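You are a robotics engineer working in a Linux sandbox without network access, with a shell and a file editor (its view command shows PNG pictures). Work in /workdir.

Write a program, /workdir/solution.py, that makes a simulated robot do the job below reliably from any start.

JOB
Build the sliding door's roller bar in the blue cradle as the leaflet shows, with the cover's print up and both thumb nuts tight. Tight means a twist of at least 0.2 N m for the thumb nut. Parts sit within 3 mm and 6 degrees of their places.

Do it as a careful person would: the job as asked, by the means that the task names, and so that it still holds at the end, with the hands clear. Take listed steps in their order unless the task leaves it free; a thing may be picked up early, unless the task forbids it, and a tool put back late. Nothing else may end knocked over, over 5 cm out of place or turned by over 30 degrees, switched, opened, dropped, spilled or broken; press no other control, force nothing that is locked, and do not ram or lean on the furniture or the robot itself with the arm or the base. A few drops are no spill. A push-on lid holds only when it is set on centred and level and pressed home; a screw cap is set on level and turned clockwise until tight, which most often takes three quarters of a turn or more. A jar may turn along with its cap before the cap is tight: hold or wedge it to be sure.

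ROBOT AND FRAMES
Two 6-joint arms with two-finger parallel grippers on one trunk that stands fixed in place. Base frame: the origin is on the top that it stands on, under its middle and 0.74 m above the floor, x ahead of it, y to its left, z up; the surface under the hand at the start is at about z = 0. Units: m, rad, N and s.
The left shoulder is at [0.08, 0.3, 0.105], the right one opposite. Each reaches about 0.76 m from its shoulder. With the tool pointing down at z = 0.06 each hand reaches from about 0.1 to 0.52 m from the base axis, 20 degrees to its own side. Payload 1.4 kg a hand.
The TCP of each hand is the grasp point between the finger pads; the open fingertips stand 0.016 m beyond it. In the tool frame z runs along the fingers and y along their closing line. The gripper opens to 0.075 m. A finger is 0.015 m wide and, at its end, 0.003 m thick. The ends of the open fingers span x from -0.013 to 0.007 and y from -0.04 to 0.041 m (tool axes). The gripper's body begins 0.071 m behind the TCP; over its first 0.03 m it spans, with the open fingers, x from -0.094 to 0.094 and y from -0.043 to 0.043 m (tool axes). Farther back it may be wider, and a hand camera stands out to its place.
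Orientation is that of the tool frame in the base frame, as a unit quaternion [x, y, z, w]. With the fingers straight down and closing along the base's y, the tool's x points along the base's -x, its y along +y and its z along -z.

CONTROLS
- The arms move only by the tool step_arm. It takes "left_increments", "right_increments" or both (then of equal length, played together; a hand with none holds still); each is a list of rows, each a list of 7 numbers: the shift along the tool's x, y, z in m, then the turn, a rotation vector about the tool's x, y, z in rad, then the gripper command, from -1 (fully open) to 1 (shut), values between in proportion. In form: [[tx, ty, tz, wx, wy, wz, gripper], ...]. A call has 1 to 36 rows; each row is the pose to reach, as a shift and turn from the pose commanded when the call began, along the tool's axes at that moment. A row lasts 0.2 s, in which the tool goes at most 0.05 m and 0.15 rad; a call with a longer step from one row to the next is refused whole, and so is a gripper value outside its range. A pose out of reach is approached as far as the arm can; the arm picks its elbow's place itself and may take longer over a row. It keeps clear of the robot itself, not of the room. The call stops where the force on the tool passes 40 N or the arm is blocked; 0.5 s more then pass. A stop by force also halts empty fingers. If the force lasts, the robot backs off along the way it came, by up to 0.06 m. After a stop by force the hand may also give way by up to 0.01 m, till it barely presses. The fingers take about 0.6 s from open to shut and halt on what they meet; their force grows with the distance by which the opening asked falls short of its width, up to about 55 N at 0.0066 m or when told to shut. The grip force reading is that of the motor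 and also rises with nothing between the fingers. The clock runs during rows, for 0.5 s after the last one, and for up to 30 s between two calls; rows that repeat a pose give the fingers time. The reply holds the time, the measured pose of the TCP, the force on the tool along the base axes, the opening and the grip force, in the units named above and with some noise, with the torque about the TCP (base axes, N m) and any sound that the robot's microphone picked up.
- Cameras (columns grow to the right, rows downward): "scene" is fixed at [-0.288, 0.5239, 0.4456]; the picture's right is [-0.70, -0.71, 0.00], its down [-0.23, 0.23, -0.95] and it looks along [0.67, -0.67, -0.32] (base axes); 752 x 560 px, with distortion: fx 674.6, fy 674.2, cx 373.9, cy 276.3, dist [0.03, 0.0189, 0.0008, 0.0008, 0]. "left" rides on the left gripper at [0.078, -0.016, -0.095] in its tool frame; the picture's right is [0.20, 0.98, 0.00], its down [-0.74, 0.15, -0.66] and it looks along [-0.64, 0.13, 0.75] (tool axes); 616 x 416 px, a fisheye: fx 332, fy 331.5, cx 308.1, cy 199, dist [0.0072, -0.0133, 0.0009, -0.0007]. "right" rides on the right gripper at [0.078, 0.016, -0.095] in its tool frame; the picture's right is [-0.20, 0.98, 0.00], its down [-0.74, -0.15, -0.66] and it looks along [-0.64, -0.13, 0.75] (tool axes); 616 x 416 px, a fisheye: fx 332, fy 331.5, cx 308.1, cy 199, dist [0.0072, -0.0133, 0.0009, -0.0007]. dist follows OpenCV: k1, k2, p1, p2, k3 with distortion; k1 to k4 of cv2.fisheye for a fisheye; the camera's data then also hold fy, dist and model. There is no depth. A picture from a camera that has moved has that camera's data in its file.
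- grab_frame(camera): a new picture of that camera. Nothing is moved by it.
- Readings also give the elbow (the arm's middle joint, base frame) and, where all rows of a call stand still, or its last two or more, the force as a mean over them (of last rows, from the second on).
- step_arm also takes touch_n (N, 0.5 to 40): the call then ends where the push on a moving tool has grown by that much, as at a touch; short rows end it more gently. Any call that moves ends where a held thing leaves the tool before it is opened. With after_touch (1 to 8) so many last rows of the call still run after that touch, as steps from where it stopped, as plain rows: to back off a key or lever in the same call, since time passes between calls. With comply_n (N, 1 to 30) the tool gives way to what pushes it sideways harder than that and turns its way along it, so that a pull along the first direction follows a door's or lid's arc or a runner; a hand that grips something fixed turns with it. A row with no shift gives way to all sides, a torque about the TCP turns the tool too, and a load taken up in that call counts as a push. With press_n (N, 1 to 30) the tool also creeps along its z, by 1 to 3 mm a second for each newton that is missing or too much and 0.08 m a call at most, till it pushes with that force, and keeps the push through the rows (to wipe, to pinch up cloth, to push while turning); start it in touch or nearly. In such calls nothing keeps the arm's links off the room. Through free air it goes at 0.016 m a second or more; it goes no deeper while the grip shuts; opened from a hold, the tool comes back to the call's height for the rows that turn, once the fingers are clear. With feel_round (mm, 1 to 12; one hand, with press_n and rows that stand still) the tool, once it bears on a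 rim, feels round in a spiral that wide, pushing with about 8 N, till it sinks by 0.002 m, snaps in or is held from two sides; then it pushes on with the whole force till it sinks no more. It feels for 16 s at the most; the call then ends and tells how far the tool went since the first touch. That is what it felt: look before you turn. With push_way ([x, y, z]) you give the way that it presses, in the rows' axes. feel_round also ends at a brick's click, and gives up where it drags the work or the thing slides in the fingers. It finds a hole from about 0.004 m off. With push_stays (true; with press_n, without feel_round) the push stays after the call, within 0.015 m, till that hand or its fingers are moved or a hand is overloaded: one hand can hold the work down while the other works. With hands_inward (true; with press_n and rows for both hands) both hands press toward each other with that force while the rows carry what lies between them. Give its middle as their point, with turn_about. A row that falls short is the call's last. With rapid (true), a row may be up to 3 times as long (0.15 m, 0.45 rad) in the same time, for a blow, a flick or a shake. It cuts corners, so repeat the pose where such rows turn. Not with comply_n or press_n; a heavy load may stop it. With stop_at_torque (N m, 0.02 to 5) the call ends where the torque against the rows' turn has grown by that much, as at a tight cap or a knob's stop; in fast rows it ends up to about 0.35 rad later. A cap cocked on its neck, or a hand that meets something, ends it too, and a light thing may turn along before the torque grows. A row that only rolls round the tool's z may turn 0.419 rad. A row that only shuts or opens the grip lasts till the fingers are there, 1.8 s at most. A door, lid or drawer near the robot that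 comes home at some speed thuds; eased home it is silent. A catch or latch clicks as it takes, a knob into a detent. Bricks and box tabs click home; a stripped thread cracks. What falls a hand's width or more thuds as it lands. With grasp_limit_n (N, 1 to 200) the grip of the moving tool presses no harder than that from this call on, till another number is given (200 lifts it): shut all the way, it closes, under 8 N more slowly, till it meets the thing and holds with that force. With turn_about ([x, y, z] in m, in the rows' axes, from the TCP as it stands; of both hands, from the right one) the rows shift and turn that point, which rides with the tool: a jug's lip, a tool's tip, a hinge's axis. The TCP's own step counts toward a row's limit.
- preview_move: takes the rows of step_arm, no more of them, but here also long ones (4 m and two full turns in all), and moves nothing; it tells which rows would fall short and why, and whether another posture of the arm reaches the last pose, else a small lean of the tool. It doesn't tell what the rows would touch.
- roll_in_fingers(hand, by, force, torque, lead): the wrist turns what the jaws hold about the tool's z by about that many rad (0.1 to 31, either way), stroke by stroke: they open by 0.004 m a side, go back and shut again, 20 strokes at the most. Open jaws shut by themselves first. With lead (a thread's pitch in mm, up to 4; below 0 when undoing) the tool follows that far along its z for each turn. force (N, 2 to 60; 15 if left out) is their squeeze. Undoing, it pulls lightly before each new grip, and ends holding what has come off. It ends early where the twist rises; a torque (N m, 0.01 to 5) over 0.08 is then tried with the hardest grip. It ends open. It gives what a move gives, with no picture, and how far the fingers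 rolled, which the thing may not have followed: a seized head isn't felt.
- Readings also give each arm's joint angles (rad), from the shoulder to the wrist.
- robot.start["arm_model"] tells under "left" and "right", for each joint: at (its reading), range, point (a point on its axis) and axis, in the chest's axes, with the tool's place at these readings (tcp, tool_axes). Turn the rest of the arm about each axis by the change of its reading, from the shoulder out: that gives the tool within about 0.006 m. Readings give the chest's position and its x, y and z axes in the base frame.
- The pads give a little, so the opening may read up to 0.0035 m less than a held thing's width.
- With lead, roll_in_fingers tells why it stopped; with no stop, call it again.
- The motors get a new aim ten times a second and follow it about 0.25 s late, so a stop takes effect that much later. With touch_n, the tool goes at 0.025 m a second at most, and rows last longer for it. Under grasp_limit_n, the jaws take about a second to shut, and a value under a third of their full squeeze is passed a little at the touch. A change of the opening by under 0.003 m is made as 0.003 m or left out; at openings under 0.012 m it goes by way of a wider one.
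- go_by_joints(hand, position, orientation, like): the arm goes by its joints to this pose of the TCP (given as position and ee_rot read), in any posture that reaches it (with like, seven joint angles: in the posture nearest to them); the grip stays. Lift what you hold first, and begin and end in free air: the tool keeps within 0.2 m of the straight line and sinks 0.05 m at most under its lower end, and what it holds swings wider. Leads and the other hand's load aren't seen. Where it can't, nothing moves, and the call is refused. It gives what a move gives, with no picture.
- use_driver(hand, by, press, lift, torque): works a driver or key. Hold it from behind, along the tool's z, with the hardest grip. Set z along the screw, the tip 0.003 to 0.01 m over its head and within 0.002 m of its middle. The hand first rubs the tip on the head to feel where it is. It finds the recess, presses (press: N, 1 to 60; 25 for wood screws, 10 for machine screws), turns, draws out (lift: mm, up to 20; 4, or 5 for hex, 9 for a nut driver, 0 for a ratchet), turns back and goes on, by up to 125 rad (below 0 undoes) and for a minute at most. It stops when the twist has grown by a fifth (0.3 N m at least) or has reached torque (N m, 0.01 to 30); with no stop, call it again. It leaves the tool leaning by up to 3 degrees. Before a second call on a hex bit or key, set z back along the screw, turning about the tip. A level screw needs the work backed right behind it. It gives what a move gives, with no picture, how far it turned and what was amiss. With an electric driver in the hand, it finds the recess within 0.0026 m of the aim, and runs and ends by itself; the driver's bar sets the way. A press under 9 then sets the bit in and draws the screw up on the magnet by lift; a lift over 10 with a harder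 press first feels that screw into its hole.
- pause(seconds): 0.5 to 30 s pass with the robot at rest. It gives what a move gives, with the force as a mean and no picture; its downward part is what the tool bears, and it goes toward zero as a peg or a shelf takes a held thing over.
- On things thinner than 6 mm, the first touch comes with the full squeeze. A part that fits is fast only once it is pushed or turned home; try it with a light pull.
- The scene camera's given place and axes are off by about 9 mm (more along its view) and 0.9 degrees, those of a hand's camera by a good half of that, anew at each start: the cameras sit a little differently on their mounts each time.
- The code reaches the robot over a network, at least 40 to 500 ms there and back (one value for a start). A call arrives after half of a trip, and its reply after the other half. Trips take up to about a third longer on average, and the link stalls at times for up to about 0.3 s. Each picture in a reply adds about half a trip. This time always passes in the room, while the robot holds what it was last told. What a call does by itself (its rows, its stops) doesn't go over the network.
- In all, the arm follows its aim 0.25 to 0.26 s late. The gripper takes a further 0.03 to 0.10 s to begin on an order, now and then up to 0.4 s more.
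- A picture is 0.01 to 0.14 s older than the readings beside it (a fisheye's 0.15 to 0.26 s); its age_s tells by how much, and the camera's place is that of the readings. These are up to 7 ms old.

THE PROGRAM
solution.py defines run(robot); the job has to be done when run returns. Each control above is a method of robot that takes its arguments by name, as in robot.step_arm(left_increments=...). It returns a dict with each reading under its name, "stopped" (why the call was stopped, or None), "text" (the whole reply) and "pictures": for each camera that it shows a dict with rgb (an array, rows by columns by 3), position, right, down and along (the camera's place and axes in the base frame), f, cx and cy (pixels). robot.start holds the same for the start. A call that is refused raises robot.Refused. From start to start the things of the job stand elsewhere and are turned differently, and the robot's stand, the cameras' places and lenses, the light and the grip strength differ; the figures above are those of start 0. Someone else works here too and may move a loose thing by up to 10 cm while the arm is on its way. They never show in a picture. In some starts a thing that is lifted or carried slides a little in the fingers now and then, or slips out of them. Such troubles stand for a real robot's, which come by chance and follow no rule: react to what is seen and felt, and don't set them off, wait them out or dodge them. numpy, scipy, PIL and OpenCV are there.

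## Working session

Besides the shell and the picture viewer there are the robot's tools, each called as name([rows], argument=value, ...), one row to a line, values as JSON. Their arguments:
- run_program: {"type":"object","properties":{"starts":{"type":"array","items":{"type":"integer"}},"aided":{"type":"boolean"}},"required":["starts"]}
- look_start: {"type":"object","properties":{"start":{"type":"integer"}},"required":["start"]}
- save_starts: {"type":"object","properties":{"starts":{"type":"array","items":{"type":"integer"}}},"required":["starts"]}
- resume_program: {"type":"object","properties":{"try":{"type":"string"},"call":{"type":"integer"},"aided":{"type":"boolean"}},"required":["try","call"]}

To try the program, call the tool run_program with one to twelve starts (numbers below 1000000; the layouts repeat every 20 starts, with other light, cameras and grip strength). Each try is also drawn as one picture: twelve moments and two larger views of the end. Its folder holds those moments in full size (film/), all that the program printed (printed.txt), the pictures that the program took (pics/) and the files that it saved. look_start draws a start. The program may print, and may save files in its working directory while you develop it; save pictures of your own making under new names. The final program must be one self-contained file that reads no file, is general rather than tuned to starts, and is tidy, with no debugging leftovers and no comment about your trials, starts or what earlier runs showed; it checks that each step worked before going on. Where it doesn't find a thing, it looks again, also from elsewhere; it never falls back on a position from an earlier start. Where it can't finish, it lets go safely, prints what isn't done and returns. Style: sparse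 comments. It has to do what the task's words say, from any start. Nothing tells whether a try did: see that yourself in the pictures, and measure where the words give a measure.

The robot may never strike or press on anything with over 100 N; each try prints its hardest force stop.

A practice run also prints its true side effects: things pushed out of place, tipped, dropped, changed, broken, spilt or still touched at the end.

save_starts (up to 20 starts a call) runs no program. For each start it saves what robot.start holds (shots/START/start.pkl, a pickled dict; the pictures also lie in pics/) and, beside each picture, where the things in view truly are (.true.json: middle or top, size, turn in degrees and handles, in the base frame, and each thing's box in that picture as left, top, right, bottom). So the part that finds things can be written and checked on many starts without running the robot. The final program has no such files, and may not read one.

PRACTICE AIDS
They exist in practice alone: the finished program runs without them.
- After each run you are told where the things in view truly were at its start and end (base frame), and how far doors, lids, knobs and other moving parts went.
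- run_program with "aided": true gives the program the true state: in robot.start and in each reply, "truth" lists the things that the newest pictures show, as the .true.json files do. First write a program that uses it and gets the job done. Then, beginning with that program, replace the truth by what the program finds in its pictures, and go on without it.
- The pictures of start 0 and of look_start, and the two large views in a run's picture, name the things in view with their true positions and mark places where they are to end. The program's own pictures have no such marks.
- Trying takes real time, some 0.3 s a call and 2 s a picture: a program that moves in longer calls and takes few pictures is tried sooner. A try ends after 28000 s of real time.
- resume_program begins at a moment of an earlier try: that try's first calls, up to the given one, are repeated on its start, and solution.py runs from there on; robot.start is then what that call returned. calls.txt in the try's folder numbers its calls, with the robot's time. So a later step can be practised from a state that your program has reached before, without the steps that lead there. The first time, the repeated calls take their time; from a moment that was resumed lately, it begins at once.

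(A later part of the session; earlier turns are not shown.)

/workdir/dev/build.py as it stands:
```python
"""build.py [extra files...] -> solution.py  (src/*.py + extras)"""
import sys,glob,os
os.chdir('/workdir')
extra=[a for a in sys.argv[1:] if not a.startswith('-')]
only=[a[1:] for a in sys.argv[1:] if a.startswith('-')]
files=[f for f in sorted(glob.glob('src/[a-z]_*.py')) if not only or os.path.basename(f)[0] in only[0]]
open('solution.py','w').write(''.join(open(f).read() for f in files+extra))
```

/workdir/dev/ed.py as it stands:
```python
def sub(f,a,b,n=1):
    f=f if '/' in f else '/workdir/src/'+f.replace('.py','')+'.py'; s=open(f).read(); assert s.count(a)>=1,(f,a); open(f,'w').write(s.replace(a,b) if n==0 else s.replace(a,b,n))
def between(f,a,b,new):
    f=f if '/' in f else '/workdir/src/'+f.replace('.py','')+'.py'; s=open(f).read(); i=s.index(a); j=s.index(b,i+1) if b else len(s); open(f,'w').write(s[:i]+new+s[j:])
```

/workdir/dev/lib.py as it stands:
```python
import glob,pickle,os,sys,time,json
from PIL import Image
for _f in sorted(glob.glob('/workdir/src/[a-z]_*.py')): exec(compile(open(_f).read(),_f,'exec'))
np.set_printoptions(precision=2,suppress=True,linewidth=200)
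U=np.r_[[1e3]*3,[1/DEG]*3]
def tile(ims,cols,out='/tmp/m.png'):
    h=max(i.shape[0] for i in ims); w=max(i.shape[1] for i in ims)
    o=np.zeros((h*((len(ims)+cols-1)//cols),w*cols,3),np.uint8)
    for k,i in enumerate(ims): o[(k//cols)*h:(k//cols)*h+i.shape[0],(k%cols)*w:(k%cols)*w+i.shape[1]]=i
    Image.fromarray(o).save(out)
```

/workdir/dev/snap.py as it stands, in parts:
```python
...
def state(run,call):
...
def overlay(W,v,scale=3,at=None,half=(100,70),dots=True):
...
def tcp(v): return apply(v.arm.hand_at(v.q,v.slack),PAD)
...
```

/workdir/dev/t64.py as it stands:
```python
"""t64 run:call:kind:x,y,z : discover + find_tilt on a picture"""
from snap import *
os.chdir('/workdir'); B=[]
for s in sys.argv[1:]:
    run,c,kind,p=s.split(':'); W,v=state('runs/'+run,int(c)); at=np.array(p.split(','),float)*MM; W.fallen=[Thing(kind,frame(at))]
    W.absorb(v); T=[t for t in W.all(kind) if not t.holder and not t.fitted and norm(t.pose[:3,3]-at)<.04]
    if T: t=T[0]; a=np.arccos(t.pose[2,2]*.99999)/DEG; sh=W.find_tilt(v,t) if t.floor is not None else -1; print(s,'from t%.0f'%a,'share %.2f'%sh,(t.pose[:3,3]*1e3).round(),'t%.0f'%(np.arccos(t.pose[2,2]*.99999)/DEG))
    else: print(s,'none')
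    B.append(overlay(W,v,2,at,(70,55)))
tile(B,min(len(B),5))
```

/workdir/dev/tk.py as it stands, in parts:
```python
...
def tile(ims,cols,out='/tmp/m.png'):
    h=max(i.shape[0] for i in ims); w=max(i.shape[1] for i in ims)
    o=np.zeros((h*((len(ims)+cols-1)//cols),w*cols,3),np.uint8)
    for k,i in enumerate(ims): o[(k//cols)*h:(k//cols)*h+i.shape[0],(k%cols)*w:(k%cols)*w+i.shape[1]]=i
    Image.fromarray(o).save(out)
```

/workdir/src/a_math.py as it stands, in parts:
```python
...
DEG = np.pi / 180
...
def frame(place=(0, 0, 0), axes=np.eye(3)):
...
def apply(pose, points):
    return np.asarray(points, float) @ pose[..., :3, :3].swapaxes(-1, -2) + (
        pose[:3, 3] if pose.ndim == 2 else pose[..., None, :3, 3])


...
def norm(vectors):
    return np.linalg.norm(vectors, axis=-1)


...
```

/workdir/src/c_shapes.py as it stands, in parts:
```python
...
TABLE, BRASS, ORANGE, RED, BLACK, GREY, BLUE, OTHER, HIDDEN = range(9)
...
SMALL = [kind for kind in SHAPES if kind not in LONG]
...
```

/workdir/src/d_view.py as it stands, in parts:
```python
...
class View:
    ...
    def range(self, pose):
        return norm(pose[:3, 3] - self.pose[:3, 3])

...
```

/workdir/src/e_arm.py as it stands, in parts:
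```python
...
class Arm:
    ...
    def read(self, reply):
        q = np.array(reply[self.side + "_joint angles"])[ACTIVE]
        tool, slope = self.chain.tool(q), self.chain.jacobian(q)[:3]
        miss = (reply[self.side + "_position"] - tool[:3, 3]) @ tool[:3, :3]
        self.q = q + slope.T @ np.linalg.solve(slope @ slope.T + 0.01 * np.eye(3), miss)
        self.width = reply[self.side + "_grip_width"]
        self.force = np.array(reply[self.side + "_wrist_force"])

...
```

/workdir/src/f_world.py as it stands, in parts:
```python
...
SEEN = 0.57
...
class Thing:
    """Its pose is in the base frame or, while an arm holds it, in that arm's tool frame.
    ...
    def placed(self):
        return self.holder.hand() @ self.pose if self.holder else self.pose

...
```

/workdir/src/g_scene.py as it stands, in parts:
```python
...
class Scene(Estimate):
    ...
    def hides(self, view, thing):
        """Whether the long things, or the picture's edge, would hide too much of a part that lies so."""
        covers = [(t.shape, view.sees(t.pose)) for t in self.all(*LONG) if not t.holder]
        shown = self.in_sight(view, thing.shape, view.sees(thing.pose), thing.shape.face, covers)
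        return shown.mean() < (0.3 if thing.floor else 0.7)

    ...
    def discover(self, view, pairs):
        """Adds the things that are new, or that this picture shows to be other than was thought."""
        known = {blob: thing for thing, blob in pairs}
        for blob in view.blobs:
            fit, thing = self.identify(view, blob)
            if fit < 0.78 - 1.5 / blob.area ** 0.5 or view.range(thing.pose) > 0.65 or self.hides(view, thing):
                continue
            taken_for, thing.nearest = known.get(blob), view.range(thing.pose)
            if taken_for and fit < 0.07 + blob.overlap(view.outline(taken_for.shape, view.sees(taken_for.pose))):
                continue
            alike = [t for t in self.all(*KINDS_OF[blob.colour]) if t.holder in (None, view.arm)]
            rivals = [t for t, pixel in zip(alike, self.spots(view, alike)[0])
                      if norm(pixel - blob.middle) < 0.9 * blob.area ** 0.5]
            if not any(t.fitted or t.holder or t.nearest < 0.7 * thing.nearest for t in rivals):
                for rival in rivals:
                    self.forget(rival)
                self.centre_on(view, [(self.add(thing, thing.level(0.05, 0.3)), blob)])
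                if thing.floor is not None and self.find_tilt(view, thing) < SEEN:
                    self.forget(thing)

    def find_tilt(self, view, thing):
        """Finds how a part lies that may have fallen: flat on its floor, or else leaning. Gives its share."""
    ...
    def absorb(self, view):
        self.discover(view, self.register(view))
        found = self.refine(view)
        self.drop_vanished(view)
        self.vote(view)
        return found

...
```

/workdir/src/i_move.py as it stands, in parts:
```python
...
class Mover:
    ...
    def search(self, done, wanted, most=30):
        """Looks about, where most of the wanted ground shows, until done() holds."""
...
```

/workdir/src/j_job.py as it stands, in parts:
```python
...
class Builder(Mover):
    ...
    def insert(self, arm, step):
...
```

```bash
cd /workdir; python3 - <<'EOF'
import sys; sys.path.insert(0,'dev')
from ed import *
sub('g_scene','''            if fit < 0.78 - 1.5 / blob.area ** 0.5 or view.range(thing.pose) > 0.65 or self.hides(view, thing):''','''            # Glare cuts into the blob of a brass part that lies on its side.
            glare = 0.27 if blob.colour == BRASS and thing and thing.floor is not None else 0
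            if fit + glare < 0.78 - 1.5 / blob.area ** 0.5 or view.range(thing.pose) > 0.65 or self.hides(view, thing):''')
sub('g_scene','self.find_tilt(view, thing) < SEEN:','self.find_tilt(view, thing) < 0.75:')
EOF
cat > dev/t65.py <<'EOF'
"""ghosts: pretend a fall near the work in ordinary pictures"""
from snap import *
import time,re
os.chdir('/workdir'); rng=np.random.default_rng(int(sys.argv[1])); B=[]; n=0; T=[]
for run in sys.argv[2:]:
    log=open(run+'/log.txt').read(); kind=None; L=[]
    for l in log.split('\n'):
        m=re.search(r'\] fit (\w+)@',l); kind=m[1] if m else kind
        if '] tighten' in l: kind=None
        m=re.search(r'look \w -> .* #(\d+) jump',l)
        if m and kind in SMALL: L.append((int(m[1]),kind))
    for i in rng.permutation(len(L))[:30]:
        c,kind=L[i]; W,v=state(run,c); W.fallen=[Thing(kind,frame(tcp(v)))]; old=list(W.things); P=[(t.kind,t.placed()[:3,3]) for t in old]; t0=time.process_time(); W.absorb(v); T.append(time.process_time()-t0); n+=1
        for t in W.things:
            if t not in old and t.floor is not None:
                d=min([norm(p-t.pose[:3,3]) for k,p in P if k==t.kind] or [9])
                print(run[-3:],c,t.kind,(t.pose[:3,3]*1e3).round(),'t%.0f'%(np.arccos(t.pose[2,2]*.9999)/DEG),'d%.0f'%(d*1e3),'gone',[x.kind for x in old if x not in W.things]); B.append(overlay(W,v,2,apply(t.pose,t.shape.middle),(50,40)))
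print(n,np.percentile(T,[50,90,100]))
if B: tile(B[:14],7)
EOF
cd dev; OMP_NUM_THREADS=1 python3 t64.py 042_start236:113:bush:315,-45,39 042_start236:116:bush:315,-45,39  042_start236:293:bush:320,-105,36 042_start236:295:bush:320,-105,36 042_start236:297:bush:320,-105,36 041_start225:140:bush:326,-86,39 041_start225:339:bush:339,-106,39;  OMP_NUM_THREADS=1 timeout 500 python3 t65.py 0 runs/040_start20[3689] runs/040_start21[03]
```

```text
042_start236:113:bush:315,-45,39 from t0 share 0.97 [312. -39.  28.] t0
042_start236:116:bush:315,-45,39 from t103 share 1.00 [312. -39.  28.] t0
042_start236:293:bush:320,-105,36 from t103 share 0.79 [ 315. -108.   39.] t103
042_start236:295:bush:320,-105,36 from t103 share 0.83 [ 315. -107.   39.] t103
042_start236:297:bush:320,-105,36 from t103 share 0.97 [ 314. -107.   39.] t103
041_start225:140:bush:326,-86,39 from t20 share 0.88 [332. -83.  31.] t20
041_start225:339:bush:339,-106,39 from t0 share 0.75 [ 335. -114.   28.] t0Traceback (most recent call last):
  File "/workdir/dev/t65.py", line 6, in <module>
    log=open(run+'/log.txt').read(); kind=None; L=[]
        ~~~~^^^^^^^^^^^^^^^^
FileNotFoundError: [Errno 2] No such file or directory: 'runs/040_start20[3689]/log.txt'
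```

```bash
cd /workdir; OMP_NUM_THREADS=1 timeout 560 python3 dev/t65.py 0 runs/040_start20[3689] runs/040_start21[03]
```

```text
203 93 bush [365.  91.  -0.] t1 d134 gone []
203 106 bush [511. 143.  -0.] t1 d2 gone ['bush']
206 97 bush [ 723. -248.   11.] t103 d223 gone []
208 267 spacer [392.  -9.   7.] t90 d168 gone []
208 251 spacer [392.  -8.   7.] t90 d176 gone []
208 78 bush [297.  90.  -0.] t1 d87 gone ['bush']
213 94 bush [ 188. -189.   -0.] t1 d51 gone []
180 [0.21 0.26 0.98]
```

```bash
cd /workdir; ls; ls src dev bak runs | head -200; wc -l src/*
```

```text
__pycache__
bak
dev
pics
runs
shots
solution.py
src
start0
bak:
g_scene_with_strays.py
solution_037.py
src_028
src_031
src_033
src_034
src_037
src_040
src_042

dev:
at.py
ba.pkl
ba.py
boxpose.py
br.sh
build.py
cal.py
cl.py
close.py
col.py
data.py
drops.py
ed.py
exlib.py
fd.py
fing.py
fing2.py
fing3.py
fl.py
geo.py
km.py
km2.py
lib.py
lint.py
mk.sh
mkf.sh
models.py
mont.py
moved.py
moves.py
nut.py
nut2.py
odd.sh
plot.py
rec.py
rect.py
rel.py
rep.py
replay.py
rough.py
rough_005_start18.pkl
rough_005_start38.pkl
s2.sh
sheet.py
shp.py
sk.sh
slides.py
snap.py
t1.py
t10.py
t11.py
t12.py
t13.py
t14.py
t15.py
t16.py
t17.py
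t18.py
t19.py
t2.py
t20.py
t21.py
t22.py
t23.py
t24.py
t25.py
t26.py
t27.py
t28.py
t29.py
t3.py
t30.py
t31.py
t32.py
t33.py
t34.py
t35.py
t36.py
t37.py
t4.py
t40.py
t41.py
t42.py
t43.py
t44.py
t45.py
t46.py
t47.py
t48.py
t49.py
t5.py
t50.py
t51.py
t52.py
t53.py
t54.py
t55.py
t56.py
t57.py
t58.py
t59.py
t6.py
t60.py
t61.py
t62.py
t63.py
t64.py
t65.py
t7.py
t8.py
t9.py
tk.py
tl.sh
tr.py
x_debug.py
x_fault.py
x_flip.py
x_lose.py
x_prev.py
x_prev2.py
x_prev3.py
x_survey.py

runs:
002_start18
003_start18
004_start18
005_start18
005_start38
006_start13
006_start18
007_start18
008_start38
009_start0
009_start1
009_start12
009_start4
010_start22
010_start23
010_start25
010_start26
010_start27
010_start28
010_start29
010_start30
010_start33
010_start35
010_start37
010_start39
011_start10
011_start18
011_start3
012_start10
013_start12
013_start13
013_start18
013_start3
013_start5
014_start13
014_start18
014_start3
014_start5
015_start18
016_start18
017_start18
018_start18
019_start18
020_start40
020_start42
020_start43
020_start44
020_start45
020_start46
020_start50
020_start52
020_start53
020_start57
021_start10
022_start57
023_start52
024_start10
025_start52
026_start40
027_start41
027_start47
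027_start48
027_start49
027_start51
    84 src/a_math.py
    71 src/b_chain.py
   155 src/c_shapes.py
   168 src/d_view.py
    67 src/e_arm.py
   321 src/f_world.py
   313 src/g_scene.py
   250 src/h_room.py
   207 src/i_move.py
   598 src/j_job.py
  2234 total
```

```bash
cd /workdir; export OMP_NUM_THREADS=1; python3 dev/build.py; python3 dev/lint.py; awk 'length>120' solution.py | head; wc -l solution.py; cd dev; timeout 500 python3 t60.py runs/040_start214/dump_203_fit.pkl 0 2 2>&1 | tail -30
```

```text
long [1779]
unused ['_', 'run'] []
undefined set()
words [] 2235
                yield Plan(first[k] + costs[k], thing, arm, k, grips.widths[k], hands[k], there[k] @ inv(grips.poses[k]))
2234 solution.py
bush (0, 103) [221. -69.] d0.28 r c7 w15 p10>10 tilt103 | r c4 w14 p-38>44 tilt21 6.3s
bush (0, 103) [157. 100.] d0.22 r c7 w15 p10>10 tilt103 | r c4 w14 p-38>44 tilt21 6.0s
bush (0, 180) [175.   0.] d0.32 l c13 w21 p-30>47 tilt103 | l c5 w14 p-33>49 tilt21 6.3s
bush (0, 180) [ 75. -75.] d0.23 l c13 w21 p-35>42 tilt103 | l c5 w14 p-33>49 tilt21 6.7s
wheel (0, 90) [  70. -127.] d0.17 l c3 w36 p35>-37 tilt18 3.8s
wheel (0, 90) [ 247. -180.] d0.22 r c3 w36 p35>-37 tilt162 3.8s
spacer (0, 90) [255. 181.] d0.23 l c3 w14 p-35>37 tilt18 3.7s
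spacer (0, 90) [ 233. -150.] d0.23 r c3 w14 p35>-37 tilt18 3.8s
nut (0, 90) [218. 151.] d0.22 l c4 w26 p-25>47 tilt18 3.2s
nut (0, 90) [ 231. -296.] d0.17 r c5 w14 p10>10 tilt90 | r c3 w26 p-35>37 tilt18 3.4s
nut (0, 180) [ 225. -250.] d0.17 r c11 w26 p-45>45 tilt90 | r c3 w26 p-25>47 tilt18 7.0s
nut (0, 180) [250. 225.] d0.20 l c10 w26 p-45>45 tilt90 | r c3 w26 p35>-37 tilt18 6.6s
buffer (0, 90) [ 251. -157.] d0.24 l c3 w38 p35>-73 tilt18 9.8s
buffer (0, 90) [  79. -144.] d0.16 l c3 w38 p35>-37 tilt162 10.0s
buffer (90, 0) [244. -55.] d0.31 r c3 w22 p35>-73 tilt162 9.9s
buffer (90, 0) [ 77. -82.] d0.22 r c6 w15 p10>10 tilt90 | r c3 w22 p-35>37 tilt162 19.2s
guide (0, 90) [235. 157.] d0.23 r c3 w44 p35>-37 tilt18 13.8s
guide (0, 90) [129.  36.] d0.27 l c3 w44 p35>-37 tilt162 14.4s
guide (-90, 0) [253. -57.] d0.31 l c3 w32 p35>-37 tilt18 14.1s
guide (-90, 0) [ 225. -307.] d0.17 r c3 w32 p-35>37 tilt162 13.9s
```

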